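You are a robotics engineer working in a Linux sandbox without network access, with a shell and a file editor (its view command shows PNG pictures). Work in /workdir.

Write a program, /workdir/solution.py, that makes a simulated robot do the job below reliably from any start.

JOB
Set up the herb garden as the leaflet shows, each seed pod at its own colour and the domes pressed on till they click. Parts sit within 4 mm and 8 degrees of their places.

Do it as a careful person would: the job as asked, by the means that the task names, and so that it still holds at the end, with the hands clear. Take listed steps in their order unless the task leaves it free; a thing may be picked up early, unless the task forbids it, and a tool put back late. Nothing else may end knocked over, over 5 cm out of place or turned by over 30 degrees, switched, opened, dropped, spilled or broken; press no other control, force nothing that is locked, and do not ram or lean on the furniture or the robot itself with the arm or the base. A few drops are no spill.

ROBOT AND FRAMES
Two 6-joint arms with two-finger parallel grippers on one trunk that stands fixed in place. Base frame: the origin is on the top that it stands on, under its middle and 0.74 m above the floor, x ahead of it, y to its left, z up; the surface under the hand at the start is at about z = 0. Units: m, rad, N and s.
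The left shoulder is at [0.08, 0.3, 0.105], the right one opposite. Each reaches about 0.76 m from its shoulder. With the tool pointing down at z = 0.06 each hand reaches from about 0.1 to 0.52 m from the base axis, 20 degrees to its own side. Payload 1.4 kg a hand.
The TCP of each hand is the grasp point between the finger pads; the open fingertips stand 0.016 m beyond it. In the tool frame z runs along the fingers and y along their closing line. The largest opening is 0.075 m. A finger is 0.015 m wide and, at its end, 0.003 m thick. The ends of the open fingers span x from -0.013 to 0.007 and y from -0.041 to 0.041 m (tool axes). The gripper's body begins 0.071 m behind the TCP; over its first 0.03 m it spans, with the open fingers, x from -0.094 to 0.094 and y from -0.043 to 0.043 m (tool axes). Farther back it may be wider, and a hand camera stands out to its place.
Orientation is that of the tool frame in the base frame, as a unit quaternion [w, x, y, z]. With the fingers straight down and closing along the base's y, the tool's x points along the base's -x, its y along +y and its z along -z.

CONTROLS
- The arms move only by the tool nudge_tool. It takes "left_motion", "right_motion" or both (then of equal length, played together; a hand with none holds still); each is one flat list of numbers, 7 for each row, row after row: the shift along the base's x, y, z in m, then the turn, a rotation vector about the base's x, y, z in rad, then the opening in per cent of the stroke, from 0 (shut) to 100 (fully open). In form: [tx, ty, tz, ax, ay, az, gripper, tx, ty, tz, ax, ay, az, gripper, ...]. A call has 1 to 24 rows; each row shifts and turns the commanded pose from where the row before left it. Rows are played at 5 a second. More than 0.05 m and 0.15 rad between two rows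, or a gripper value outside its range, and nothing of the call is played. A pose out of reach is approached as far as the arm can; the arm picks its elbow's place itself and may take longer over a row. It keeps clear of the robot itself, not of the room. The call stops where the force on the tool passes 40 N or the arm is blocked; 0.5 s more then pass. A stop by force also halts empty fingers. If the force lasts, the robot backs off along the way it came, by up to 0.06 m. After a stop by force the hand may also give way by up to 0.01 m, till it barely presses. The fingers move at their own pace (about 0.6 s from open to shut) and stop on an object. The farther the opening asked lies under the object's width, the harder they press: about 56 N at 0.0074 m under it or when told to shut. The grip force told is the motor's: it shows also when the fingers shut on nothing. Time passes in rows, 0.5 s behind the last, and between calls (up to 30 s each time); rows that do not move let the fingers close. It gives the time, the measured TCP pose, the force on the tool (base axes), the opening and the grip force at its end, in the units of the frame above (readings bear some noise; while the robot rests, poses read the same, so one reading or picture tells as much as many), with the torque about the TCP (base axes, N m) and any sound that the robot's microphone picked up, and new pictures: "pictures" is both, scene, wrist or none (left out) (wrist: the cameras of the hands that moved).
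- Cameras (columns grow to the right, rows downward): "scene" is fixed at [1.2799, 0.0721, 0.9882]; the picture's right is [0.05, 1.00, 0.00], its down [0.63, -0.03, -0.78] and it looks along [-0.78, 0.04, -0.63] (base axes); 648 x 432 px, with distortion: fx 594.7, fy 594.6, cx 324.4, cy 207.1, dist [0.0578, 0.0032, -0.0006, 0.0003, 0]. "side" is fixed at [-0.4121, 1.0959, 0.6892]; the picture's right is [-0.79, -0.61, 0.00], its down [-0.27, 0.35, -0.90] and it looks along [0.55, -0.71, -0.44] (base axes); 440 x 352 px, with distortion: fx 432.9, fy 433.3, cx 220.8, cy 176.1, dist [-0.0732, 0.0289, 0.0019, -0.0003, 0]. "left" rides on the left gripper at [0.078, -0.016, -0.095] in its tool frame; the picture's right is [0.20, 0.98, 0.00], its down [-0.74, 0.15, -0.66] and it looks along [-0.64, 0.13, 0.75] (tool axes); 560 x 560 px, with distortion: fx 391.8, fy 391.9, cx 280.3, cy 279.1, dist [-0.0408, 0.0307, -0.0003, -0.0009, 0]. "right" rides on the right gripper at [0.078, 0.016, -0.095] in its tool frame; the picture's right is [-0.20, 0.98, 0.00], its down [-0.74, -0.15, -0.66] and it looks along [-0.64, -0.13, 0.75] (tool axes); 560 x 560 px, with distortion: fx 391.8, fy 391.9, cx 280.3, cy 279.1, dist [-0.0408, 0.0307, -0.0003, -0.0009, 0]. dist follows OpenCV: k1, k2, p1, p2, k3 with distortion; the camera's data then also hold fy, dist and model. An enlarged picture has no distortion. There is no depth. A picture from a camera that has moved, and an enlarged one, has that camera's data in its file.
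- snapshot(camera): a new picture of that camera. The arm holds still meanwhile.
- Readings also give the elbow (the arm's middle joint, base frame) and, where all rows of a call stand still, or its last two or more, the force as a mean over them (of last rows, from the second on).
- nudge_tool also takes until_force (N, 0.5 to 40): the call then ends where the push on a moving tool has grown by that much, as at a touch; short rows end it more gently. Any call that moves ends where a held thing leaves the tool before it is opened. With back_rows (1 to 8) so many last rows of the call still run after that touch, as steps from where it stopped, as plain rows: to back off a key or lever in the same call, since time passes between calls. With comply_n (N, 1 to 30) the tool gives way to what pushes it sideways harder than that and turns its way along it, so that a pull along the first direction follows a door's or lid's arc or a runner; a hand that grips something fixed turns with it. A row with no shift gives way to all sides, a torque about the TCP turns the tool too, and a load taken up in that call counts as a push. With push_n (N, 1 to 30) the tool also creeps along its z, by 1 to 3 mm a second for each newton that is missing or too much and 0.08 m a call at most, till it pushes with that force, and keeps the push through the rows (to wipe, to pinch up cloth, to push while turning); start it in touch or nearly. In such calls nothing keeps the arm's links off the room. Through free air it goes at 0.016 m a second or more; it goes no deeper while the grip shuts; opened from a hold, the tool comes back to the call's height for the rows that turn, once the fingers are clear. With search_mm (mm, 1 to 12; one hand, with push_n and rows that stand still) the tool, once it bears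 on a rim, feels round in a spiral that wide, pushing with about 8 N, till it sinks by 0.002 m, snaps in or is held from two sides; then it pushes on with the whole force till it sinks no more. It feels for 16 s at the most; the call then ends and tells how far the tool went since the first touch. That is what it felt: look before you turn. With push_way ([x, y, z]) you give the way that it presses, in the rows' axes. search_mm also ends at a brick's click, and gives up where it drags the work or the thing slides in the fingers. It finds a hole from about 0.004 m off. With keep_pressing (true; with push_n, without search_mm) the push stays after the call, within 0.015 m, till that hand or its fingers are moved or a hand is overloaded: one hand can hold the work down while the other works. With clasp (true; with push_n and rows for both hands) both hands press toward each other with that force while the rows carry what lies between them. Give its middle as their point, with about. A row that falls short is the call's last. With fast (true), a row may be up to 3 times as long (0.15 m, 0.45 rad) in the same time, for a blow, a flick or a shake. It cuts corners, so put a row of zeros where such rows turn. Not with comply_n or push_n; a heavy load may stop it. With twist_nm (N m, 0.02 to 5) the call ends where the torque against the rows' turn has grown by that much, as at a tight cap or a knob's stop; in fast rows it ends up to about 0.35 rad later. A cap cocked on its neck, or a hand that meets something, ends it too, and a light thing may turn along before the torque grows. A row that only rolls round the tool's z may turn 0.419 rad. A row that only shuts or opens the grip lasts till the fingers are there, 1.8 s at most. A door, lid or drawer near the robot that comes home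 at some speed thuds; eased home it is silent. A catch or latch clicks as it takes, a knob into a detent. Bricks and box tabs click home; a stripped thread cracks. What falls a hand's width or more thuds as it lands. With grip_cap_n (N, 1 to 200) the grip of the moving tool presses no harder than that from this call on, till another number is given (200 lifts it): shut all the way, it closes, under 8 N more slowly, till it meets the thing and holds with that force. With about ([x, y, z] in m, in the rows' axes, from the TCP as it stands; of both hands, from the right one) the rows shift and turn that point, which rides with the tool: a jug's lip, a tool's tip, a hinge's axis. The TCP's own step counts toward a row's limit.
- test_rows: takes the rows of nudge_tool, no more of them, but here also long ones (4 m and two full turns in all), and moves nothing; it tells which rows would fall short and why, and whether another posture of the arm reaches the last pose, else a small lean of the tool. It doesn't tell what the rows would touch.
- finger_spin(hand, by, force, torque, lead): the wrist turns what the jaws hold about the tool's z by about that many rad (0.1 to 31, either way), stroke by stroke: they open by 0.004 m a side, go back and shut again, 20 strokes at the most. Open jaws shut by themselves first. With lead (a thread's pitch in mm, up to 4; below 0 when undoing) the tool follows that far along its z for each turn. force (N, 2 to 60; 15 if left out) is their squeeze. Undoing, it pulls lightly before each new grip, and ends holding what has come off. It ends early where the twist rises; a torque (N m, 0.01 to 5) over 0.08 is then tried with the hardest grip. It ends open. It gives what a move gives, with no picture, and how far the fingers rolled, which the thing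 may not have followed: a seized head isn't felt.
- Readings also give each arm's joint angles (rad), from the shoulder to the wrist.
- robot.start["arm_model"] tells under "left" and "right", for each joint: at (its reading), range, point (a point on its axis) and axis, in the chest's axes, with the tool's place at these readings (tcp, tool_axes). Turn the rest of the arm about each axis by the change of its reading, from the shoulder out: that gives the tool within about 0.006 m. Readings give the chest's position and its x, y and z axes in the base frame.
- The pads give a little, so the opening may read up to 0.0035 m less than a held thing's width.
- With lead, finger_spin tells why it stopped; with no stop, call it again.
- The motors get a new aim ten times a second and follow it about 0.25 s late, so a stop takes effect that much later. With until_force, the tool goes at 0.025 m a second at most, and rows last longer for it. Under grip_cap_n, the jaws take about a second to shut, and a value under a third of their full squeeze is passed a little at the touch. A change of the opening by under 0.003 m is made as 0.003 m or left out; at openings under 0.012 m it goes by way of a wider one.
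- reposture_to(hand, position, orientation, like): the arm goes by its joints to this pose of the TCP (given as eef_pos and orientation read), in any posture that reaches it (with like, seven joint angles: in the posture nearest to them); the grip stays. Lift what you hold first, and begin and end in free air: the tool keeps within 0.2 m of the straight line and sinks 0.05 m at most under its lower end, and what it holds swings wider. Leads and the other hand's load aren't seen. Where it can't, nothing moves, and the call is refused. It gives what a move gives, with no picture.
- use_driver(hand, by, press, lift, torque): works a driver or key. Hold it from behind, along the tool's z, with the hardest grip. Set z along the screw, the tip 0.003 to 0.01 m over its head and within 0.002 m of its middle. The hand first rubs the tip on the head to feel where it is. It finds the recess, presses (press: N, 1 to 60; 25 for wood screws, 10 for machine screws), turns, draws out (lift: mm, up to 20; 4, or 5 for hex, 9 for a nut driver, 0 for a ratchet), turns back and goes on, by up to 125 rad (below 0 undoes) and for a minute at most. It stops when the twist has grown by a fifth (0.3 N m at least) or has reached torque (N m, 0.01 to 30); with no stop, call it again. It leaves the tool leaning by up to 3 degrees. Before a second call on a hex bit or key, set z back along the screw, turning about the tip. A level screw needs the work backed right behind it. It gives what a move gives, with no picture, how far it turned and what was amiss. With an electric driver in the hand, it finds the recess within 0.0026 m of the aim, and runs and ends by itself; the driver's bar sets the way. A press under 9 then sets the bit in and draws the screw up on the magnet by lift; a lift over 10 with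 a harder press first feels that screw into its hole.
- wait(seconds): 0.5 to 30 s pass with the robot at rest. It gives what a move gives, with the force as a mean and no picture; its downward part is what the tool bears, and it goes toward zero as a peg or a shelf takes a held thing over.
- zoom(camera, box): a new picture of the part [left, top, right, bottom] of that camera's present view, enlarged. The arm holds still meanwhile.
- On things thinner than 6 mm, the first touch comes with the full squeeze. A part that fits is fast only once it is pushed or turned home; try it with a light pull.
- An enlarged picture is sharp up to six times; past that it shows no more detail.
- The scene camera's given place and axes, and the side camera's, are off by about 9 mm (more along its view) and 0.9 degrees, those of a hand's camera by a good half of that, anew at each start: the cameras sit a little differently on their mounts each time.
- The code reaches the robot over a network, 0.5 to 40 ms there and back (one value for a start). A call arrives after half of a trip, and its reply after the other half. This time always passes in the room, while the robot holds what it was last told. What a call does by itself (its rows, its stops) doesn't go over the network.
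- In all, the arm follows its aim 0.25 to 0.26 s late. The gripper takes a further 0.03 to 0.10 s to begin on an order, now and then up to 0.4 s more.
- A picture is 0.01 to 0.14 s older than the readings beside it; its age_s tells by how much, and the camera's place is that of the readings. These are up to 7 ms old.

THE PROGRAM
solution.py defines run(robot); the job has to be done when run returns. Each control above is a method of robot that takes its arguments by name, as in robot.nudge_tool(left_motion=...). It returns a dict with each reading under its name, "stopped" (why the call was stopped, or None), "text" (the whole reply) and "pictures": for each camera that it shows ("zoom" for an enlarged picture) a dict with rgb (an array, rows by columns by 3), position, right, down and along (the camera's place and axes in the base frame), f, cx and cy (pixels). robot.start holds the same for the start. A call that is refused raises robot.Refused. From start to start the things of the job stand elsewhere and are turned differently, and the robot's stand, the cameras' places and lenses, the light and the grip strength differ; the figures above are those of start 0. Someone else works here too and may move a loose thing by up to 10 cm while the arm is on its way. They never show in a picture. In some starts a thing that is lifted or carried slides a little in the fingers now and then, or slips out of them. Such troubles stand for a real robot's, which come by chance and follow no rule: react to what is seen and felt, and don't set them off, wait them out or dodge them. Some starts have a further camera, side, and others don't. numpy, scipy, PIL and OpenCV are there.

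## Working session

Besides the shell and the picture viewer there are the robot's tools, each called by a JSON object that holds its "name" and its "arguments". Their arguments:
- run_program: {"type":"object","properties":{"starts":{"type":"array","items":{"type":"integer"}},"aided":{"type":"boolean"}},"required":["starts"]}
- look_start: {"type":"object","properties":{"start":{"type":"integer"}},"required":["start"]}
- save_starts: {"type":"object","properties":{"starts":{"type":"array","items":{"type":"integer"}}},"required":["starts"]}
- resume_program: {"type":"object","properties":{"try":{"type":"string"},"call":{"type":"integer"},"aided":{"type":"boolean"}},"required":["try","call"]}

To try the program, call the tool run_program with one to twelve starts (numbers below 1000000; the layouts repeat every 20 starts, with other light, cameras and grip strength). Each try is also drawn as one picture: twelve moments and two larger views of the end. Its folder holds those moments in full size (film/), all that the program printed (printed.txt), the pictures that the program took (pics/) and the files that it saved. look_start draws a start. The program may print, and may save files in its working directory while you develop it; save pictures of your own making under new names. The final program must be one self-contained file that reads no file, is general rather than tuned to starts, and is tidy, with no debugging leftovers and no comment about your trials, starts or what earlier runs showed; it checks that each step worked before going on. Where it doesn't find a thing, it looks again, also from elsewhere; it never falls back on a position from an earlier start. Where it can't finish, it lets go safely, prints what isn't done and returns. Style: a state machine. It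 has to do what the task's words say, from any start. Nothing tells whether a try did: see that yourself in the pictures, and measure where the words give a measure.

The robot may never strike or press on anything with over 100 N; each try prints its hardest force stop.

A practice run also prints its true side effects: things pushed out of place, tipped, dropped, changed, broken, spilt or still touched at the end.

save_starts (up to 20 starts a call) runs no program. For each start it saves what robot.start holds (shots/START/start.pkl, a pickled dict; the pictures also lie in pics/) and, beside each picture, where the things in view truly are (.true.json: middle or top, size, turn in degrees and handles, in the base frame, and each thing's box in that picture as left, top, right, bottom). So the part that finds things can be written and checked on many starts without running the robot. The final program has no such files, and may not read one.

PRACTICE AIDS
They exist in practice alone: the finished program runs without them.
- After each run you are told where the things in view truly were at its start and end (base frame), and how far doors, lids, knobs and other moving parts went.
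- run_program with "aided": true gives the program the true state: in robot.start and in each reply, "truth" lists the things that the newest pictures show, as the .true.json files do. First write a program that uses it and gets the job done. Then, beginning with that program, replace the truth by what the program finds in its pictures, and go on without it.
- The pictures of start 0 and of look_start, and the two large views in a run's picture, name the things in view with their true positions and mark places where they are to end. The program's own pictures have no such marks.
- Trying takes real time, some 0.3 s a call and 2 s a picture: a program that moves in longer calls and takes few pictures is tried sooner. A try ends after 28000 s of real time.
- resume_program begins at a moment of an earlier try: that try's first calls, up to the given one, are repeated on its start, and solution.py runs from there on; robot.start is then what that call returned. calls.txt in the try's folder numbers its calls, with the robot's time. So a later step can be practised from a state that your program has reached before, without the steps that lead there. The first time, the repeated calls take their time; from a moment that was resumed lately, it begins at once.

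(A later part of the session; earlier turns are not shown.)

```bash
cd /workdir; cat src/c_filter.py src/d_vision.py | head -c 29000
```

```text
# ----------------------------------------------------------------------------------------------
# What is believed about the world: a tree of frames whose links are unknowns of one Kalman filter.

class Unknown:
    """Six uncertain numbers: a pose, or the offsets of an arm's joints."""

    def __init__(self, value):
        self.value = value

    def corrected(self, value, step):
        self.value = value + step if value.ndim == 1 else value @ exp(step)


class Filter:
    def __init__(self):
        self.unknowns, self.cov = [], np.zeros((0, 0))

    def slot(self, unknown):
        start = 6 * self.unknowns.index(unknown)
        return slice(start, start + 6)

    def add(self, value, sigma):
        self.unknowns.append(Unknown(value))
        self.cov = np.pad(self.cov, (0, 6))
        self.loosen(self.unknowns[-1], sigma)
        return self.unknowns[-1]

    def remove(self, unknown):
        slot = self.slot(unknown)
        self.cov = np.delete(np.delete(self.cov, slot, 0), slot, 1)
        self.unknowns.remove(unknown)

    def loosen(self, unknown, sigma, keep=1.0):
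        """Adds doubt to an unknown; keep below 1 also forgets part of what was learnt about it."""
        slot = self.slot(unknown)
        self.cov[slot] *= keep
        self.cov[:, slot] *= keep
        self.cov[slot, slot] += np.diag(np.square(sigma))

    def values(self):
        return [unknown.value for unknown in self.unknowns]

    def state(self):
        return self.values(), self.cov.copy()

    def restore(self, state):
        self.assume(state[0], np.zeros(len(state[1])))
        self.cov = state[1].copy()

    def assume(self, values, step):
        for unknown, value, part in zip(self.unknowns, values, step.reshape(-1, 6)):
            unknown.corrected(value, part)

    def measure(self, jacobian, residual, sigma):
        reach = self.cov @ jacobian.T
        gain = reach @ np.linalg.inv(jacobian @ reach + np.diag(np.square(sigma)))
        self.assume(self.values(), gain @ residual)
        self.shrink(gain @ reach.T)

    def shrink(self, amount):
        self.cov = self.cov - (amount + amount.T) / 2


class Frame:
    """A pose that hangs on its parent's by an unknown."""

    def __init__(self, belief, parent, link):
        self.belief, self.parent, self.link = belief, parent, link

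    def parent_pose(self):
        return self.parent.pose() if self.parent else np.eye(4)

    def pose(self):
        return self.parent_pose() @ self.link.value

    def twists(self):
        return adjoint(self.pose())

    def jacobian(self):
        """How the pose moves, as a twist in the world, with the filter's unknowns."""
        result = self.parent.jacobian() if self.parent else np.zeros((6, len(self.belief.cov)))
        result[:, self.belief.slot(self.link)] += self.twists()
        return result

    def jacobian_from(self, other):
        """How the pose moves relative to another frame, as a twist in its own axes."""
        return adjoint(inverse(self.pose())) @ (self.jacobian() - (other.jacobian() if other else 0))

    def hang_on(self, parent):
        """Changes the parent and leaves the pose and all that is known about it as they are."""
        belief, slot, rows = self.belief, self.belief.slot(self.link), self.jacobian_from(parent)
        belief.cov[slot] = rows @ belief.cov
        belief.cov[:, slot] = belief.cov @ rows.T
        place, self.parent = self.pose(), parent
        self.link.value = inverse(self.parent_pose()) @ place

    def put(self, parent, local, sigma):
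        """Starts anew at a pose relative to a parent."""
        self.parent, self.link.value = parent, local
        self.belief.loosen(self.link, sigma, keep=0.0)

    def pin(self, other, local, sigma, axes=np.eye(4)):
        """Takes it as measured that the pose relative to another frame is this one; axes lead to those of sigma."""
        relative = inverse(other.pose()) @ self.pose() if other else self.pose()
        self.belief.measure(adjoint(axes) @ self.jacobian_from(other), adjoint(axes) @ log(inverse(relative) @ local), sigma)

    def hangs_on(self, other):
        return self is other or (self.parent is not None and self.parent.hangs_on(other))


class JointFrame(Frame):
    """The tool on an arm's foot, at joint readings that are off by unknown offsets."""

    def __init__(self, belief, parent, link, side, joints):
        super().__init__(belief, parent, link)
        self.side, self.joints = side, joints

    def pose(self):
        return self.parent_pose() @ forward(self.side, self.joints + self.link.value)[0]

    def twists(self):
        return adjoint(self.parent_pose()) @ joint_twists(self.side, self.joints + self.link.value)


@dataclass(eq=False)
class Thing:
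    kind: str
    shape: Shape
    frame: Frame
    found: bool = False

    def points(self):
        return apply(self.frame.pose(), self.shape.points())

    def middle(self):
        return apply(self.frame.pose(), self.shape.extent()[0])


class Solids:
    """Convex solids in the world, for lines of sight and for clearance."""

    def __init__(self, placed_shapes):
        solids = [planes @ inverse(place) for place, shape in placed_shapes for planes in shape.solids]
        solids = solids or [np.array([[0, 0, 1.0, 1.0]])]
        self.planes = np.vstack(solids)
        self.starts = np.cumsum([0] + [len(planes) for planes in solids[:-1]])

    def heights(self, points):
        return points @ self.planes[:, :3].T + self.planes[:, 3]

    def distance(self, points):
        return np.maximum.reduceat(self.heights(points), self.starts, axis=1).min(1)

    def hide(self, eye, points, grown):
        """Whether the solids, grown by so much, lie between the eye and each point."""
        height = self.heights(points) - grown
        slope = self.heights(eye) - grown - height
        crossing = -height / np.where(np.abs(slope) < 1e-12, 1e-12, slope)
        enter = np.maximum.reduceat(np.where(slope < 0, crossing, 0), self.starts, axis=1)
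        leave = np.minimum.reduceat(np.where(slope < 0, 1, crossing), self.starts, axis=1)
        return (np.maximum(enter, 0) < np.minimum(leave, 1)).any(1)


# ----------------------------------------------------------------------------------------------
# Pictures, and fitting shapes to them.

# Red against blue, green against both, the tolerance of these, and the range of log brightness.
COLOURS = {
    "green": (-0.05, 0.69, 0.28, 4.0, 6.0), "purple": (-0.23, -0.58, 0.2, 4.0, 6.0),
    "yellow": (1.25, 0.54, 0.26, 4.2, 6.0), "pink": (0.32, -0.45, 0.18, 4.3, 6.0),
    "blue": (-0.85, 0.08, 0.35, 4.0, 6.0), "white": (0.04, 0.02, 0.2, 4.7, 6.0),
    "slate": (-0.1, 0.01, 0.22, 4.2, 5.35), "black": (-0.02, 0.0, 0.25, 3.0, 4.9),
}
COLOUR_NAMES = [*COLOURS, "label", "not white"]
DIRECTIONS = 8
BLURS = np.array([1.0, 2.0, 4.0, 7.0])
HALF_CONTRAST = 0.035
RANDOM = np.random.default_rng(0)


class View:
    """A picture, the frame of its camera, and the robot's solids at that moment."""

    def __init__(self, picture, camera, robot_solids):
        self.rgb, self.camera, self.robot_solids = picture["rgb"], camera, robot_solids
        self.focal = np.array([picture["f"], picture.get("fy", picture["f"])])
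        self.centre = np.array([picture["cx"], picture["cy"]])
        self.distortion = np.array(picture.get("dist", np.zeros(5)), float)
        self.size = np.array(self.rgb.shape[1::-1])
        red, green, blue = cv2.split(cv2.GaussianBlur(np.log(self.rgb.astype(np.float32) + 25), (0, 0), 0.8))
        self.tones = np.dstack([(red + green + blue) / 3, 1.3 * (red - blue), 1.5 * green - 0.75 * (red + blue)])
        self.maps, self.covered = {}, None

    def project(self, points):
        """Pixels of points that are given in the camera's axes."""
        depth = np.maximum(points[..., 2], MM)
        x, y = np.clip(points[..., 0] / depth, -1.3, 1.3), np.clip(points[..., 1] / depth, -1.3, 1.3)
        k1, k2, p1, p2, k3 = self.distortion
        r = x * x + y * y
        radial = 1 + r * (k1 + r * (k2 + r * k3))
        return np.stack([x * radial + 2 * p1 * x * y + p2 * (r + 2 * x * x),
                         y * radial + p1 * (r + 2 * y * y) + 2 * p2 * x * y], -1) * self.focal + self.centre

    def inside(self, pixels, border=4):
        return ((pixels > border) & (pixels < self.size - 1 - border)).all(-1)

    def box(self, point, radius):
        """The part of the picture that shows a ball at a point in the camera's axes; None if that is most of it."""
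        half = np.maximum(self.focal[0] * radius / max(point[2], MM), self.size[1] / 12) * self.size / self.size[1]
        if half[1] > 0.4 * self.size[1]:
            return None
        middle = np.clip(self.project(point), half, self.size - half)
        return [int(v) for v in (*(middle - half), *(middle + half))]

    def shows(self, pixels):
        """Whether these pixels lie in the picture and are not taken up by the robot."""
        if self.covered is None:
            grid = np.stack(np.meshgrid(*(np.arange(2, n + 2, 4) for n in self.size)), -1)
            camera, slopes = self.camera.pose(), (grid.reshape(-1, 2) - self.centre) / self.focal
            rays = np.column_stack([slopes, np.ones(len(slopes))]) @ camera[:3, :3].T
            ends = camera[:3, 3] + rays * (camera[2, 3] - 0.03) / np.maximum(-rays[:, 2:], 0.05)
            self.covered = self.robot_solids.hide(camera[:3, 3], ends, 2 * MM).reshape(grid.shape[:2])
        column, row = (np.clip(pixels[..., k], 0, self.size[k] - 1).astype(np.int32) // 4 for k in (0, 1))
        return self.inside(pixels) & ~self.covered[row, column]

    def edge_maps(self):
        dx, dy = (cv2.Sobel(self.tones, cv2.CV_32F, *order) / 8 for order in ((1, 0), (0, 1)))
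        xx, xy, yy = (dx * dx).sum(2), (dx * dy).sum(2), (dy * dy).sum(2)
        angles = np.arange(DIRECTIONS, dtype=np.float32) * np.pi / DIRECTIONS
        along = [np.sqrt(np.abs(c * c * xx + 2 * c * s * xy + s * s * yy)) for c, s in zip(np.cos(angles), np.sin(angles))]
        strengths = [np.maximum(along[k] - 1.3 * along[k - DIRECTIONS // 2], 0) for k in range(DIRECTIONS)]
        return [strength / (strength + HALF_CONTRAST) for strength in strengths]

    def colour_maps(self):
        """How well each pixel matches each colour; a strong colour may show deeper or paler than it is listed."""
        (light, a, b), maps = cv2.split(self.tones), []
        for a0, b0, tolerance, low, high in COLOURS.values():
            depth = math.hypot(a0, b0)
            scale = np.maximum(np.hypot(a, b) / depth, 0.75) if depth > 0.4 else 1
            maps.append(np.exp(-((a / scale - a0) ** 2 + (b / scale - b0) ** 2) / (2 * tolerance ** 2))
                        * np.clip(np.minimum(light - low, high - light) / 0.3 + 0.5, 0, 1))
        return maps + [np.max(maps[:len(POD_COLOURS)], axis=0), 1 - maps[COLOUR_NAMES.index("white")]]

    def evidence(self, layers, pixels, blur):
        """From 0 to 1: an edge of some direction, or a colour, near these pixels."""
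        blur = BLURS[np.abs(np.log(BLURS / max(blur, 0.1))).argmin()]
        if not self.maps:
            self.maps[0] = [(layer * 255).astype(np.uint8) for layer in self.edge_maps() + self.colour_maps()]
        if blur not in self.maps:
            disc = cv2.getStructuringElement(cv2.MORPH_ELLIPSE, (2 * int(blur / 2) + 1,) * 2)
            self.maps[blur] = np.array([cv2.GaussianBlur(cv2.dilate(layer, disc), (0, 0), 0.7 * blur)
                                        for layer in self.maps[0]])
        column, row = (np.clip(pixels[..., k] + 0.5, 0, self.size[k] - 1).astype(np.int32) for k in (0, 1))
        return self.maps[blur][layers, row, column] * np.float32(1 / 255)

    def nearest_edges(self, pixels, normals, reach):
        """For each point the offset along its normal to the most likely edge, and how clear that is."""
        span = int(np.ceil(reach)) + 1
        steps = np.arange(-span - 1, span + 2)
        lines = pixels[:, None] + steps[:, None] * normals[:, None]
        tangents = normals[:, None, ::-1] * [1, -1]
        profile = sum(cv2.remap(self.tones, (lines + k * tangents).astype(np.float32), None, cv2.INTER_LINEAR,
                                borderMode=cv2.BORDER_REPLICATE) for k in (-2, 0, 2)) / 3
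        slope = np.linalg.norm(profile[:, 2:] - profile[:, :-2], axis=2) / 2
        before, here, after = slope[:, :-2], slope[:, 1:-1], slope[:, 2:]
        clarity = (here >= after) * (here > before) * (here > 0.01) * here / (here + HALF_CONTRAST)
        offsets = steps[2:-2] + np.clip((before - after) / np.minimum(2 * (before - 2 * here + after), -1e-9), -0.5, 0.5)
        best = np.arange(len(pixels)), (clarity * np.exp(-0.5 * (offsets / (0.6 * reach)) ** 2)).argmax(1)
        return offsets[best], clarity[best]


def direction_layers(tangents):
    return np.round(np.arctan2(-tangents[..., 0], tangents[..., 1]) * DIRECTIONS / np.pi).astype(int) % DIRECTIONS


def colour_layers(shape):
    return DIRECTIONS + np.array([COLOUR_NAMES.index(colour) for colour in shape.colours], int)


class Sight:
    """One thing as one view should show it. slack is how far its picture lies off the filter's pose."""

    def __init__(self, view, thing):
        self.view, self.thing, self.slack = view, thing, np.zeros(6)
        self.shown = self.spots_shown = None

    def relative(self):
        return inverse(self.view.camera.pose()) @ self.thing.frame.pose() @ exp(self.slack)

    def choose_points(self, solids):
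        """Notes which points of the shape are in plain view."""
        view, shape, relative = self.view, self.thing.shape, self.relative()
        camera, eye = view.camera.pose(), inverse(relative)[:3, 3]
        points, _, weights = shape.outline(eye)
        seen = apply(relative, np.vstack([points, shape.spots[:, :3]]))
        shown = np.r_[weights > 0, shape.facing(eye)] & (seen[:, 2] > 0.03) & view.inside(view.project(seen))
        if self.thing.frame.parent is None and not KINDS[self.thing.kind].flat:
            shown[:len(points)] &= points[:, 2] > TRAY_DEPTH
        total = max(weights.sum(), 1e-9)
        if shown.any():
            world = apply(camera @ relative @ exp(-self.slack) @ inverse(relative), seen[shown])
            hidden = solids.hide(camera[:3, 3], world, -0.7 * MM)
            if self.thing.kind != "gripper":
                hidden |= view.robot_solids.hide(camera[:3, 3], apply(camera, seen[shown]), 0.5 * MM)
            shown[shown] = ~hidden
        self.shown, self.spots_shown = np.flatnonzero(shown[:len(points)]), np.flatnonzero(shown[len(points):])
        self.amount = weights[self.shown].sum()
        self.share = self.amount / total

    def project(self):
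        """Pixels of the shown edge points and spots, and how they move with a twist of the thing."""
        view, shape, relative = self.view, self.thing.shape, self.relative()
        points, tangents, self.weights = (a[self.shown] for a in shape.outline(inverse(relative)[:3, 3]))
        count, points = len(points), np.vstack([points, shape.spots[self.spots_shown, :3]])
        seen = apply(relative, points)
        self.pixels = view.project(seen)
        slopes = np.stack([view.project(seen + 1e-5 * axis) - self.pixels for axis in relative[:3, :3].T], -1) / 1e-5
        self.motion = np.concatenate([slopes, np.cross(points[:, None], slopes)], -1)
        tangents = unit(np.einsum("nij,nj->ni", slopes[:count], tangents))
        self.normals = tangents[:, ::-1] * [1, -1]
        self.layers = np.r_[direction_layers(tangents), colour_layers(shape)[self.spots_shown]]
        self.tolerance = np.hypot(0.6, 0.3 * MM * view.focal[0] / np.median(seen[:, 2]))

    def match(self, reach):
        count = len(self.shown)
        self.offsets, self.clarity = self.view.nearest_edges(self.pixels[:count], self.normals, reach * self.tolerance)
        self.rows = np.einsum("ni,nij->nj", self.normals, self.motion[:count])

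    def normal_equations(self, step):
        misfit = (self.offsets - self.rows @ step) / self.tolerance
        weights = self.weights * self.clarity / (1 + misfit ** 2) / (1.5 * self.tolerance) ** 2
        return (self.rows.T * weights) @ self.rows, (self.rows.T * weights) @ self.offsets

    def support(self):
        """From 0 to 1: how well the edges, and how well the colours, are borne out."""
        count = len(self.shown)
        evidence = self.view.evidence(self.layers, self.pixels, 1.0)
        hits = np.exp(-0.5 * (self.offsets / self.tolerance) ** 2) * (self.clarity > 0) * np.minimum(evidence[:count] / 0.3, 1)
        return hits @ self.weights / max(self.weights.sum(), 1e-9), evidence[count:].mean() if len(evidence) > count + 2 else 1.0

    def pixels_of(self, points):
        return self.view.project(apply(self.relative(), points))

    def borne_out(self):
        edges, colours = self.support()
        return edges > 0.62 or (edges > 0.3 and colours > 0.15)


def search(sights, roots):
    """Finds where the sights lie within their doubt; roots turn standard normal numbers into their twists.

    Returns the best such numbers and the directions among them that were searched."""
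    view = sights[0].view
    motion = np.concatenate([sight.motion @ root for sight, root in zip(sights, roots)])
    pixels, layers = (np.concatenate([getattr(sight, name) for sight in sights]) for name in ("pixels", "layers"))
    weights = np.concatenate([np.r_[sight.weights, np.full(len(sight.spots_shown), 1.5)] for sight in sights])
    picked = RANDOM.permutation(len(pixels))[:500]
    motion, pixels, layers, weights = motion[picked], pixels[picked], layers[picked], weights[picked] / weights[picked].sum()
    _, sizes, ways = np.linalg.svd((motion * np.sqrt(weights)[:, None, None]).reshape(-1, motion.shape[2]), full_matrices=False)
    tolerance = np.mean([sight.tolerance for sight in sights])
    count = min(6, int((sizes > 0.6 * tolerance).sum()))
    if not count:
        return np.zeros(motion.shape[2]), ways[:0]
    sizes, ways = sizes[:count], ways[:count]
    motion = (motion @ ways.T).reshape(-1, count).astype(np.float32)
    blur = np.clip(sizes[0] / 4, tolerance, BLURS[-1])
    samples = RANDOM.normal(0, 1.4, (2500 if sizes[0] > 8 * tolerance else 700, count))
    for _ in range(3 + int(np.log(blur / tolerance) / np.log(1.4))):
        moved = pixels.astype(np.float32) + (samples.astype(np.float32) @ motion.T).reshape(len(samples), -1, 2)
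        scores = view.evidence(layers, moved, blur) @ weights - 0.002 * (samples ** 2).sum(1)
        best = samples[np.argsort(-scores)[:30]]
        children = np.repeat(best, 15, 0)
        samples = np.vstack([best, children + RANDOM.normal(size=children.shape) * np.minimum(0.7 * blur / sizes, 0.7)])
        blur = max(blur / 1.4, 0.7 * tolerance)
    return best[0] @ ways, ways


class Fit:
    """Fits things to a view and corrects the filter by those that the picture bears out."""

    SLACK = spread(0.12, 0.12)

    def __init__(self, belief, view, things, others=()):
        self.belief, self.view = belief, view
        self.bystanders = [thing for thing in (*things, *others) if not thing.shape.clear and thing.kind != "gripper"]
        self.prior, self.step = belief.values(), np.zeros(len(belief.cov))
        self.sights = [Sight(view, thing) for thing in things]
        self.seen, self.missed = {}, {}
        self.choose_points()
        if self.sights:
            self.locate()
            self.choose_points()
        for reach in (4, 3):
            self.refine(reach)
        self.drop_unsupported()
        for reach in (3, 2.5):
            self.refine(reach)
        self.seen = {sight.thing: sight for sight in self.sights}
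        if self.sights:
            belief.shrink(self.gained)
        else:
            belief.assume(self.prior, 0 * self.step)

    def support(self, thing):
        return self.seen[thing].support()[0] if thing in self.seen else 0.0

    def tint(self, thing):
        return self.seen[thing].support()[1] if thing in self.seen else 0.0

    def share(self, thing):
        """How much of the thing's outline should be in plain view."""
        sight = self.seen.get(thing) or self.missed.get(thing)
        return sight.share if sight else 0.0

    def lacks(self, thing):
        """Whether the picture should show a thing plainly and does not."""
        return thing in self.missed and self.share(thing) > 0.35

    def choose_points(self):
        solids = Solids([(thing.frame.pose(), thing.shape) for thing in self.bystanders])
        for sight in self.sights:
            sight.choose_points(solids)
        self.sights = [sight for sight in self.sights if sight.amount > 12 and sight.share > 0.08]

    def linearised(self):
        jacobian = np.vstack([sight.thing.frame.jacobian_from(self.view.camera) for sight in self.sights])
        reach = self.belief.cov @ jacobian.T
        return jacobian, reach, np.tile(self.SLACK ** 2, len(self.sights))

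    def locate(self):
        """A coarse search: first for all things together, then for each one within what doubt is left."""
        jacobian, reach, _ = self.linearised()
        variances, axes = np.linalg.eigh(jacobian @ reach)
        keep = variances > 1e-12
        roots = (axes[:, keep] * np.sqrt(variances[keep])).reshape(len(self.sights), 6, -1)
        for sight in self.sights:
            sight.project()
        best, ways = search(self.sights, roots)
        self.step = reach @ (axes[:, keep] / np.sqrt(variances[keep])) @ best
        self.belief.assume(self.prior, self.step)
        for sight, root in zip(self.sights, roots):
            rest = root - 0.9 * root @ ways.T @ ways
            sight.project()
            sight.slack = rest @ search([sight], [rest])[0]

    def refine(self, reach_in_tolerances):
        if not self.sights:
            return
        for sight in self.sights:
            sight.project()
            sight.match(reach_in_tolerances)
        jacobian, reach, slack = self.linearised()
        doubt = jacobian @ reach + np.diag(slack)
        start = jacobian @ self.step + np.concatenate([sight.slack for sight in self.sights])
        size, change = len(start), np.zeros(len(start))
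        information, pull = np.zeros((size, size)), np.zeros(size)
        for _ in range(5):
            for k, sight in zip(range(0, size, 6), self.sights):
                information[k:k + 6, k:k + 6], pull[k:k + 6] = sight.normal_equations(change[k:k + 6])
            system = np.eye(size) + information @ doubt
            weights = np.linalg.solve(system, information @ start + pull)
            change = doubt @ weights - start
        self.step, self.gained = reach @ weights, reach @ np.linalg.solve(system, information) @ reach.T
        self.belief.assume(self.prior, self.step)
        for sight, part in zip(self.sights, (slack * weights).reshape(-1, 6)):
            sight.slack = part

    def drop_unsupported(self):
        for sight in self.sights:
            sight.project()
            sight.match(2.5)
        self.missed = {sight.thing: sight for sight in self.sights if not sight.borne_out()}
        self.sights = [sight for sight in self.sights if sight.thing not in self.missed]


class Scan:
    """Searches a view for a shape that rests in some attitude. A place is a row of x, y, z and heading."""

    def __init__(self, shape, view, rest, headings):
        self.shape, self.view, self.rest, self.headings = shape, view, rest, headings
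        self.camera = view.camera.pose()
        points = apply(rest, shape.points())
        self.middle, self.radius = shape.extent()
        self.swing = np.hypot(*points[:, :2].T).max()
        self.step = np.clip(self.radius / 8, 6 * MM, 12 * MM)

    def pose(self, place):
        return pose(place[:3], rot(Z, place[3])) @ self.rest

    def score(self, places, shape, blur, edges=True):
        """From 0 to 1 for each place. Every colour of the shape has to be there, and so has its outline."""
        if len(places) > 4000:
            parts = np.array_split(places, len(places) // 4000 + 1)
            return np.concatenate([self.score(part, shape, blur, edges) for part in parts])
        view, turns = self.view, Rotation.from_rotvec(places[:, 3:] * Z).as_matrix()
        axes = (turns @ self.rest[:3, :3]).transpose(0, 2, 1) @ self.camera[:3, :3]
        offsets = apply(inverse(self.camera), places[:, :3] + turns @ self.rest[:3, 3])[:, None]
        eyes = -(offsets @ axes.transpose(0, 2, 1))[:, 0]
        blur *= view.focal[0] / np.median(np.linalg.norm(eyes - self.middle, axis=1))
        layers = colour_layers(shape)
        groups = (layers[:, None] == np.unique(layers)).astype(float)
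        pixels = view.project(shape.spots[:, :3] @ axes + offsets)
        shown = shape.facing(eyes) & view.shows(pixels)
        tint = (((view.evidence(layers, pixels, blur / 2) * shown) @ groups + 0.3) / (shown @ groups + 1)).prod(1)
        if not edges:
            return tint
        points, tangents, weights = shape.outline(eyes)
        seen, tangents = points @ axes + offsets, tangents @ axes
        tangents = tangents[..., :2] * seen[..., 2:] - seen[..., :2] * tangents[..., 2:]
        pixels = view.project(seen)
        shown = weights * view.shows(pixels) / np.maximum(weights.sum(1, keepdims=True), 1e-9)
        outline = (view.evidence(direction_layers(tangents), pixels, blur) * shown).sum(1) / (shown.sum(1) + 0.3)
        return outline * tint ** (0.5 / max(groups.shape[1], 1))

    def places(self, low, high):
        """A grid of the places between two corners that lie in the picture."""
        heights = np.unique(low[2] + (high[2] - low[2]) * np.array([0.2, 0.8]))
        grid = np.stack(np.meshgrid(*(np.arange(low[k], high[k], self.step) for k in (0, 1)), heights), -1).reshape(-1, 3)
        seen = apply(inverse(self.camera), grid + Z * apply(self.rest, self.middle)[2])
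        grid = grid[(seen[:, 2] > 0.05) & self.view.inside(self.view.project(seen))]
        turns = np.arange(0, self.headings, min(1.3 * self.step / self.swing, 30 * DEG)) if self.headings else np.zeros(1)
        return np.column_stack([np.repeat(grid, len(turns), 0), np.tile(turns - self.headings / 2, len(grid))])

    def best(self, low, high, taken, count):
        """The most likely poses between two corners, clear of the solids that are taken, with their scores."""
        places, step = self.places(low, high), self.step
        if not len(places):
            return []
        rough = self.score(places, self.shape.thinned(20), step, edges=not len(self.shape.spots))
        places = places[np.argsort(-rough)[:2500]]
        scale, seeds = np.array([1, 1, 0, self.swing]), []
        for place in places[np.argsort(-self.score(places, self.shape.thinned(70), 0.6 * step))[:400]]:
            apart = all(np.linalg.norm((place - seed) * scale) > 3.5 * step for seed in seeds)
            if apart and taken.distance(apply(self.pose(place), self.middle)[None])[0] > 4 * MM:
                seeds.append(place)
            if len(seeds) == count:
                break
        return [self.polish(seed, low[2], high[2]) for seed in seeds]

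    def polish(self, place, lowest, highest):
        best, score = place[None], 0.0
        scale = np.array([1, 1, 1.3, bool(self.headings) / min(self.swing, 0.1)])
        for size in self.step * np.array([0.7, 0.45, 0.3, 0.2]):
            places = np.repeat(best, 96 // len(best), 0)
            places = np.vstack([best, places + RANDOM.normal(size=places.shape) * size * scale])
            places[:, 2] = np.clip(places[:, 2], lowest, highest)
            scores = self.score(places, self.shape.thinned(130), max(0.7 * size, self.radius / 50))
            best, score = places[np.argsort(-scores)[:6]], scores.max()
        return score, self.pose(best[0])
```

```bash
cd /workdir; cat src/e_arm.py src/f_plan.py
```

```text
# ----------------------------------------------------------------------------------------------
# The arms.

HAND_TRANSIENT = spread(0.7, 0.22)
FRICTION_LAG = np.array([0.3, 0.9, 0.5, 0.4, 0.42, 0.42]) * DEG
STIFFNESS = np.array([95, 95, 95, 25, 25, 25])    # N m per rad
FULL_WIDTH = 75 * MM
WIND_UP = 10 * MM


class Trouble(Exception):
    """Something has not gone as planned."""


class Slipped(Trouble):
    """The held part has left the fingers."""


class Blocked(Trouble):
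    """The arm was stopped, or cannot get where it should go."""


class Unseen(Trouble):
    """A thing is not where it was."""


def camera_pose(picture):
    u, _, v = np.linalg.svd(np.column_stack([picture["right"], picture["down"], picture["along"]]))
    return pose(picture["position"], u @ v)


def camera_mount(side):
    return camera_pose({"position": (0.078, -0.016 * side, -0.095), "right": (0.2016 * side, 0.9795, 0),
                        "down": (-0.7393, 0.1522 * side, -0.6559), "along": (-0.6425, 0.1322 * side, 0.7548)})


class Arm:
    """An arm's frames in the filter, and its motion in joint readings."""

    def __init__(self, name, belief, reply):
        self.name, self.side, self.belief = name, SIDES[name], belief

        def link(parent, value, sigma):
            return Frame(belief, parent, belief.add(value, sigma))

        self.foot = link(None, foot(self.side), spread((6, 6, 4), 0.7))
        offsets = belief.add(np.zeros(6), np.array([1, 1.5, 1.5, 2.5, 2.5, 2.5]) * DEG)
        self.chain = JointFrame(belief, self.foot, offsets, self.side, np.zeros(6))
        self.flange = link(self.chain, np.eye(4), spread(1.5, 0.5))
        self.hand = link(self.flange, np.eye(4), HAND_TRANSIENT)
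        self.camera = link(self.hand, camera_mount(self.side), spread((3.2, 3.2, 5.5), 0.25))
        self.chain.joints = np.delete(reply[name + "_joint angles"], 2)
        self.read(reply)
        self.opening, self.held, self.least_width = FULL_WIDTH, None, 0.0
        self.command, self.way = self.joints, np.zeros(6)

    @property
    def joints(self):
        return self.chain.joints

    def read(self, reply):
        """Takes the readings over; the tool's position refines the coarsely rounded joint angles."""
        q = np.delete(reply[self.name + "_joint angles"], 2)
        slopes = tool_slopes(self.side, q)
        miss = reply[self.name + "_eef_pos"] - (foot(self.side) @ forward(self.side, q)[0])[:3, 3]
        q = q + slopes.T @ np.linalg.solve(slopes @ slopes.T + 0.1 * np.eye(3), miss)
        moved = np.abs(q - self.joints).max()
        if moved > 0.15 * DEG:
            keep = 0.9 * np.exp(-moved / (25 * DEG))
            self.hand.link.value = exp(keep * log(self.hand.link.value))
            self.belief.loosen(self.hand.link, HAND_TRANSIENT * np.sqrt(1 - keep ** 2), keep)
        self.chain.joints = q
        self.width, self.force = reply[self.name + "_width"], np.array(reply[self.name + "_wrist_force"])

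    def tool_at(self, q):
        """Where the tool truly is at these readings."""
        return self.foot.pose() @ forward(self.side, q + self.chain.link.value)[0] @ self.tool_error()

    def tool_error(self):
        return self.flange.link.value @ self.hand.link.value

    def joints_for(self, tool):
        """The readings at which the tool truly is at this pose, or None."""
        q = backward(self.side, inverse(self.foot.pose()) @ tool @ inverse(self.tool_error()))
        return None if q is None else q - self.chain.link.value

    def placed_shapes(self, q, whole=True):
        """The solids of the hand at these readings and, if the whole arm is wanted, of its links and camera."""
        hand = self.tool_at(q)
        placed = [(hand, gripper_shape(self.width))]
        if whole:
            links, corners = Shape(), np.vstack([np.eye(3), -np.eye(3)])
            points = forward(self.side, q + self.chain.link.value)[1][:5] / MM
            for start, end in zip(points, points[1:]):
                links.solid(np.vstack([start + 62 * corners, end + 62 * corners]))
            rod = apply(inverse(self.foot.pose()) @ hand, np.array([(86, -18 * self.side, -104), (0, 0, -140)]) * MM) / MM
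            links.solid(np.vstack([rod[0] + 25 * corners, rod[1] + 10 * corners]))
            placed.append((self.foot.pose(), links))
        return placed

    def balls(self, q, opening):
        """Centres and radii of balls that cover the hand and forearm at these readings, and the hand's gap to the upper arm."""
        centres, radii = hand_balls(self.side, round(opening, 3))
        centres = apply(self.tool_at(q), centres)
        shoulder, elbow, wrist = apply(self.foot.pose(), forward(self.side, q + self.chain.link.value)[1][1:4])
        along = np.clip((centres - shoulder) @ (elbow - shoulder) / UPPER_ARM ** 2, -0.4, 1)
        gap = (np.linalg.norm(centres - shoulder - along[:, None] * (elbow - shoulder), axis=1) - radii).min() - 44 * MM
        links = [wrist + (elbow - wrist) * share for share in (0, 0.3, 0.6)]
        return np.vstack([centres, links]), np.r_[radii, [45 * MM] * 3], gap


@functools.lru_cache(maxsize=None)
def hand_balls(side, opening):
    half = opening / MM / 2
    finger = [(4, 1.7, 14.7, 2.2), (-5.5, 1.7, 12.5, 2.2), *((x, 2.7, 3, 3) for x in (4, -5, -14)),
              *((x, 4, -11, 4.5) for x in (3, -7, -16, -25)), *((x, 7, -27, 8) for x in (-1, -18, -35)),
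              *((x, 11, -45, 12) for x in (-5, -27, -50))]
    balls = [(x, g * (half + y), z, r) for x, y, z, r in finger for g in (1, -1)]
    balls += [(x, g * (half + 20), -72, 22) for x in (-70, -38, -6) for g in (-1, -0.33, 0.33, 1)]
    balls += [(-44, 0, -120, 42), (-44, 0, -175, 45), (86, -18 * side, -104, 21), (45, -10 * side, -122, 14)]
    balls = np.array(balls) * MM
    return balls[:, :3], balls[:, 3]


class Rig:
    """The robot's controls: moves that allow for the joints' friction, and pictures."""

    def __init__(self, robot, belief):
        self.robot, self.belief = robot, belief
        self.arms = [Arm(name, belief, robot.start) for name in SIDES]
        self.fixed = {name: Frame(belief, None, belief.add(camera_pose(picture), spread((7, 7, 14), 0.7)))
                      for name, picture in robot.start["pictures"].items() if name not in SIDES}
        self.lenses = {name: View(picture, None, None) for name, picture in robot.start["pictures"].items()}
        self.reply, self.clicks = robot.start, 0

    def other(self, arm):
        return self.arms[1 - self.arms.index(arm)]

    def call(self, control, **arguments):
        try:
            reply = getattr(self.robot, control)(**arguments)
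        except self.robot.Refused as refusal:
            for arm in self.arms:
                arm.command = arm.joints
            raise Blocked from refusal
        self.clicks += any(sound in str(reply.get("heard")) for sound in ("snap", "click"))
        return reply

    def send(self, arm, commands, **options):
        """Sends joint commands as the rows of one call. Returns whether they were all played."""
        rows, before = [], forward(arm.side, arm.command)[0]
        for arm.command in commands:
            after = forward(arm.side, arm.command)[0]
            rows += [*(after - before)[:3, 3], *rotvec(after[:3, :3] @ before[:3, :3].T), 100 * arm.opening / FULL_WIDTH]
            before = after
        self.reply = self.call("nudge_tool", **{arm.name + "_motion": [float(v) for v in rows]}, **options)
        for each in self.arms:
            each.read(self.reply)
        if self.reply["stopped"]:
            arm.command, arm.way = arm.joints, np.zeros(6)
        return not self.reply["stopped"]

    def play(self, arm, commands, **options):
        """Plays any number of joint commands and minds the held part. Returns False where an expected touch ends them."""
        commands = [q for a, b in zip([arm.command, *commands], commands) for q in joint_path(arm.side, a, b, 0.045, 0.135)]
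        played = all(self.send(arm, commands[k:k + 24], **options) for k in range(0, len(commands), 24))
        if arm.held and not played:
            self.send(arm, [arm.command] * 4)
        if arm.held and arm.width < arm.least_width:
            raise Slipped
        if not played and not {"until_force", "push_n"} & set(options):
            raise Blocked
        return played

    def follow(self, arm, path, **options):
        """Leads the joint readings along a path; each command lies ahead by the friction's lag.

        Rows are relative, so in free air the next ones also make up for what is left of the way."""
        commands, before, run = [], arm.joints, np.zeros(6)
        for q in path:
            way = np.where(np.abs(q - before) > 0.02 * DEG, np.sign(q - before), arm.way)
            run = np.where(way == arm.way, run, 0) + np.abs(q - before)
            arm.way, before = way, q
            commands.append(q + way * FRICTION_LAG)
        played = self.play(arm, commands + commands[-1:], **options)
        if "until_force" not in options:
            left = path[-1] - arm.joints
            arm.command = arm.command - left + np.clip(left, -DEG, DEG) * np.where(run > 0.3 * DEG, 0.2, 0.6)
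        return played

    def sweep(self, arm, *stops):
        """Moves by the joints through some waypoints, easing in and out."""
        path = [arm.joints]
        for stop in stops:
            path += joint_path(arm.side, path[-1], stop, 0.0044, 0.015)
        count = len(path) // 5 + 2
        shares = (1 - np.cos(np.pi * np.arange(1, count + 1) / count)) / 2
        self.follow(arm, [path[round(share * (len(path) - 1))] for share in shares])

    def glide(self, arm, tool, step=8 * MM, **options):
        """Moves the tool along a straight line, as far as the arm reaches."""
        start = arm.hand.pose()
        travel, turn = (tool - start)[:3, 3], rotvec(tool[:3, :3] @ start[:3, :3].T)
        count = int(max(np.linalg.norm(travel) / step, np.linalg.norm(turn) / 0.06)) + 1
        path = [arm.joints_for(pose(start[:3, 3] + travel * k / count, rot(unit(turn), np.linalg.norm(turn) * k / count) @ start[:3, :3]))
                for k in range(1, count + 1)]
        path = list(itertools.takewhile(lambda q: margin(q) > 0.015, path))
        if path:
            self.follow(arm, path, **options)

    def settle(self, arm, tool, onward, point, tolerance):
        """Brings a point that rides with the tool to its goal, with the joints wound up for going onward."""
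        goal, ahead = (arm.joints_for(pose(onward * length) @ tool) for length in (0, WIND_UP))
        if min(margin(goal), margin(ahead)) < 0:
            raise Blocked
        back = goal - np.where(ahead > goal, 1, -1) * np.maximum(np.abs(ahead - goal), 0.45 * DEG)
        back = np.clip(back, JOINTS_LOW + 0.01, JOINTS_HIGH - 0.01)
        for _ in range(4):
            self.follow(arm, joint_path(arm.side, arm.joints, back, 0.008, 0.05) + [back, (back + goal) / 2, goal, goal])
            miss = apply(arm.hand.pose(), point) - apply(tool, point)
            if np.linalg.norm(np.cross(miss, onward)) < tolerance and abs(miss @ onward) < 2 * MM:
                break

    def withdraw(self, arm, tool):
        """Glides to a pose, and once more if the arm falls short of it."""
        for _ in range(2):
            if np.linalg.norm((tool - arm.hand.pose())[:3, 3]) > 5 * MM:
                self.glide(arm, tool)

    def press(self, arm, force, seconds=2.4, **options):
        """Pushes down with a force, which stays until it is eased."""
        self.play(arm, [arm.command] * round(5 * seconds), push_n=force, push_way=[0.0, 0.0, -1.0], **options)
        arm.command = arm.joints

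    def ease(self, arm):
        """Takes the downward push off the soft joints."""
        for _ in range(3):
            give = arm.force[2] * (tool_slopes(arm.side, arm.joints)[2] ** 2 / STIFFNESS).sum()
            sunk = backward(arm.side, raised(forward(arm.side, arm.joints)[0], -min(give, 40 * MM)))
            if arm.force[2] < 4 or sunk is None:
                break
            arm.command = sunk
            self.play(arm, [(sunk + arm.joints) / 2, arm.joints, arm.joints])
        arm.command, arm.way = arm.joints, np.zeros(6)

    def open_to(self, arm, opening, force=None):
        arm.opening = float(np.clip(opening, 0, FULL_WIDTH))
        options = {"grip_cap_n": force} if force else {}
        self.play(arm, [arm.command] * (5 if force else 2), **options)

    def view(self, name, around=None, radius=0.0, keep=False):
        """A new picture, enlarged around a point if one is given. A kept view stays valid after the arm moves."""
        arm = next((arm for arm in self.arms if arm.name == name), None)
        camera = arm.camera if arm else self.fixed[name]
        box = None if around is None else self.lenses[name].box(apply(inverse(camera.pose()), around), radius)
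        reply = self.call("zoom", camera=name, box=box) if box else self.call("snapshot", camera=name)
        if arm and keep:
            chain = JointFrame(self.belief, arm.foot, arm.chain.link, arm.side, arm.joints)
            hand = Frame(self.belief, Frame(self.belief, chain, arm.flange.link), self.belief.add(np.eye(4), HAND_TRANSIENT))
            camera = Frame(self.belief, hand, arm.camera.link)
        solids = Solids([placed for each in self.arms for placed in each.placed_shapes(each.joints, each is not arm)])
        return View(reply["pictures"]["zoom" if box else name], camera, solids)

    def forget(self, view):
        if view.camera.parent and all(view.camera is not arm.camera for arm in self.arms):
            self.belief.remove(view.camera.parent.link)


def joint_path(side, start, goal, step, turn):
    """Even steps of the joints, none of which shifts or turns the tool by much more than is given."""
    tools = [forward(side, start + (goal - start) * k / 6)[0] for k in range(7)]
    size = max(max(np.linalg.norm((b - a)[:3, 3]) / step, np.linalg.norm(rotvec(b[:3, :3] @ a[:3, :3].T)) / turn)
               for a, b in zip(tools, tools[1:]))
    count = int(6 * size) + 1
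    return [start + (goal - start) * k / count for k in range(1, count + 1)]


# ----------------------------------------------------------------------------------------------
# Where the arms may go.

PAD = np.array([-1.5, 0, 12]) * MM    # the middle of the pads, in tool axes
FINGERTIP = np.array([5.95, 0, 16.9]) * MM
STANDOFF = 40 * MM
LIFT = 22 * MM
PLAY = 14 * MM       # by which the fingers open wider than a part


class Room:
    """The space that is free for one arm: clear of the things, the table and the other arm."""

    def __init__(self, arm, things, other_shapes, floor=20 * MM):
        self.arm, self.floor = arm, floor
        self.solids = Solids([(thing.frame.pose(), thing.shape) for thing in things])
        self.other = Solids(other_shapes)
        self.farthest = max([thing.frame.pose()[0, 3] for thing in things] + [0.46])
        self.load = np.zeros((0, 3))
        if arm.held:
            self.load = apply(inverse(arm.hand.pose()) @ arm.held.frame.pose(), arm.held.shape.points())

    def clearance(self, q, opening, loaded=False):
        centres, radii, own_gap = self.arm.balls(q, opening)
        if loaded:
            centres = np.vstack([centres, apply(self.arm.tool_at(q), self.load)])
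            radii = np.r_[radii, np.zeros(len(self.load))]
        # The leaflet leans behind the parts, and a mast stands between the arms.
        behind = self.farthest + 0.065 + 0.35 * centres[:, 2] - centres[:, 0]
        mast = np.hypot(centres[:, 0], centres[:, 1]) - 0.06
        gaps = [self.solids.distance(centres), self.other.distance(centres) - 15 * MM, centres[:, 2] - self.floor, behind, mast]
        return min((np.min(gaps, axis=0) - radii).min(), 2 * own_gap)

    def climb(self, q, height):
        """Waypoints that lift the tool to a height: straight up while the arm reaches, then tilting and drawing in."""
        tool, path, effort = self.arm.tool_at(q), [q], 0
        out = unit((tool - self.arm.foot.pose())[:3, 3] * [1, 1, 0])
        lifts = list(np.arange(height - tool[2, 3], 0, -20 * MM))
        while lifts and effort < 30:
            place = tool[:3, 3] + Z * lifts[-1] - out * effort * 3 * MM
            lifted = self.arm.joints_for(pose(place, rot(np.cross(out, Z), effort * 1.5 * DEG) @ tool[:3, :3]))
            if margin(lifted) > 0.05:
                path.append(lifted)
                lifts.pop()
            else:
                effort += 1
        return path

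    def route(self, goal):
        """The legs of a way up, across and down to a goal, at the height that is clearest for its length."""
        arm, options = self.arm, []
        opening = max(arm.opening, arm.width)
        for height in (0, 0.12, 0.15, 0.175, 0.2, 0.23, 0.26, 0.3, 0.34):
            up, down = self.climb(arm.joints, height), self.climb(goal, height)[::-1]
            stops = up + down
            gaps = np.array([self.clearance(q, opening, True) for a, b in zip(stops, stops[1:])
                             for q in joint_path(arm.side, a, b, 0.012, 0.07)])
            cost = (np.maximum(1 - gaps / (30 * MM), 0) ** 3 + 0.003).sum()
            options.append((cost, height, [leg for leg in (up[1:], down[:1], down[1:]) if leg]))
        return min(options)[2]

    def lookout(self, point, distance, roll):
        """Joints from which the hand's camera looks down on a point, which lies in the free half of its picture."""
        arm, options = self.arm, []
        toward = point - arm.foot.pose()[:3, 3]
        grid = itertools.product((-20, 0, 20), range(0, 51, 5), range(-90, 91, 30), (0.7, 0.85, 1, 1.2, 1.4, 1.7))
        for turn, tilt, spin, scale in grid:
            rotation = pointing(np.arctan2(toward[1], toward[0]) + turn * DEG, tilt * DEG) @ rot(Z, spin * DEG)
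            tool = pose(rotation=rotation)
            tool[:3, 3] = point - apply(tool @ arm.camera.link.value, unit((0, -0.33, 1)) * distance * scale)
            q = arm.joints_for(tool)
            if margin(q) > 0.08 and np.linalg.norm((tool - arm.foot.pose())[:2, 3]) > 0.14:
                cost = abs(turn) / 80 + tilt / 25 + abs(spin - roll / DEG) / 60 + 2 * abs(np.log(scale))
                options.append((cost, len(options), q))
        return next((q for *_, q in sorted(options) if self.clearance(q, FULL_WIDTH, True) > 20 * MM), None)

    def effort(self, tool, opening, rise):
        """How awkward it is to work at a pose, to back off from it and to rise from it; inf where it can't be done."""
        joints = [self.arm.joints_for(place) for place in (tool, raised(tool, rise), backed(tool, STANDOFF))]
        slack = min(margin(q) for q in joints)
        if slack < 0.06:
            return np.inf
        gap = min(self.clearance(q, opening) for q in joints)
        if gap < 1 * MM:
            return np.inf
        return 0.06 / min(slack, 0.4) + 6 * MM / min(gap, 12 * MM) + 0.25 * abs(joints[0][5]) + 0.5 * abs(joints[0][4] - np.pi / 2)


def backed(tool, distance):
    return tool @ pose(-distance * Z)


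def parking(arm):
    out = 35 * DEG * arm.side
    return backward(arm.side, pose(rot(Z, out) @ (0.24, 0, 0.25), pointing(out, 25 * DEG)))


@dataclass
class Plan:
    cost: float
    arm: Arm
    grip: Grip
    tool: np.ndarray    # the tool in the part's frame
    goal: np.ndarray    # where the part is to go
    hover: float


def plan_transfer(rooms, spec, start, goal, hover, whim=0.0):
    """The easiest way for one of the arms to take a part at its start and bring it to its goal, or None.

    whim blurs the costs, so that a second attempt need not repeat the first."""
    best, itself = None, Solids([(np.eye(4), spec.shape)])
    for tilt, grip, room in itertools.product(np.arange(0, 76, 5) * DEG, spec.grips, rooms):
        base, opening = tilt / (20 * DEG), grip.width * MM + PLAY
        if best and best.cost < base + 1.5:
            break
        middle = np.array(grip.point) * MM + Z * ((FINGERTIP - PAD) @ (np.sin(tilt), 0, np.cos(tilt)))
        tools = [pose(middle, pointing(azimuth * DEG, tilt)) @ pose(-PAD) for azimuth in grip.azimuths]
        centres, radii = hand_balls(room.arm.side, opening)
        takes = [room.effort(start @ tool, opening, LIFT) if (itself.distance(apply(tool, centres)) > radii).all() else np.inf
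                 for tool in tools]
        if min(takes) == np.inf:
            continue
        puts = [room.effort(goal @ tool, opening, hover) for tool in tools]
        takes, puts = (costs + whim * RANDOM.random(len(tools)) for costs in (takes, puts))
        for i, j in itertools.product(range(len(tools)), repeat=2):
            turn = (grip.azimuths[j] - grip.azimuths[i]) * DEG
            cost = base + takes[i] + puts[j]
            if cost < (best.cost if best else np.inf) and spec.turnable(turn):
                best = Plan(cost, room.arm, grip, tools[i], goal @ pose(rotation=rot(Z, turn)), hover)
    return best


def plan_press(rooms, point):
    """The arm and the tool's rotation, as upright as may be, for pressing a point with the shut fingertips."""
    options = []
    for room, tilt, azimuth in itertools.product(rooms, np.arange(-10, 61, 5) * DEG, np.arange(-90, 91, 15) * DEG):
        rotation = pointing(azimuth, tilt)
        cost = room.effort(pose(point + 10 * MM * Z, rotation) @ pose(-FINGERTIP), 0.0, 15 * MM)
        options.append((cost + abs(tilt + 5 * DEG) / (10 * DEG), len(options), room.arm, rotation))
    return min(options)[2:]


def plan_staging(rooms, spec, start, goal, spots):
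    """The first leg of a way by one of some flat spots, where the part is set down turned and taken anew, or None."""
    best, middle = None, apply(start, np.array(spec.grips[0].point) * MM)
    lowest = apply(start, spec.shape.points())[:, 2].min()
    for spot, turn in itertools.product(spots, np.arange(-180, 180, 30) * DEG):
        stage = pose(spot) @ pose(rotation=rot(Z, turn)) @ pose(-np.r_[middle[:2], lowest]) @ start
        if rooms[0].solids.distance(apply(stage, spec.shape.points())).min() < 8 * MM:
            continue
        second = plan_transfer(rooms, spec, stage, goal, spec.hover * MM)
        first = second and plan_transfer(rooms, spec, start, stage, LIFT)
        if first and (best is None or first.cost + second.cost + abs(turn) < best[0]):
            best = first.cost + second.cost + abs(turn), first
```

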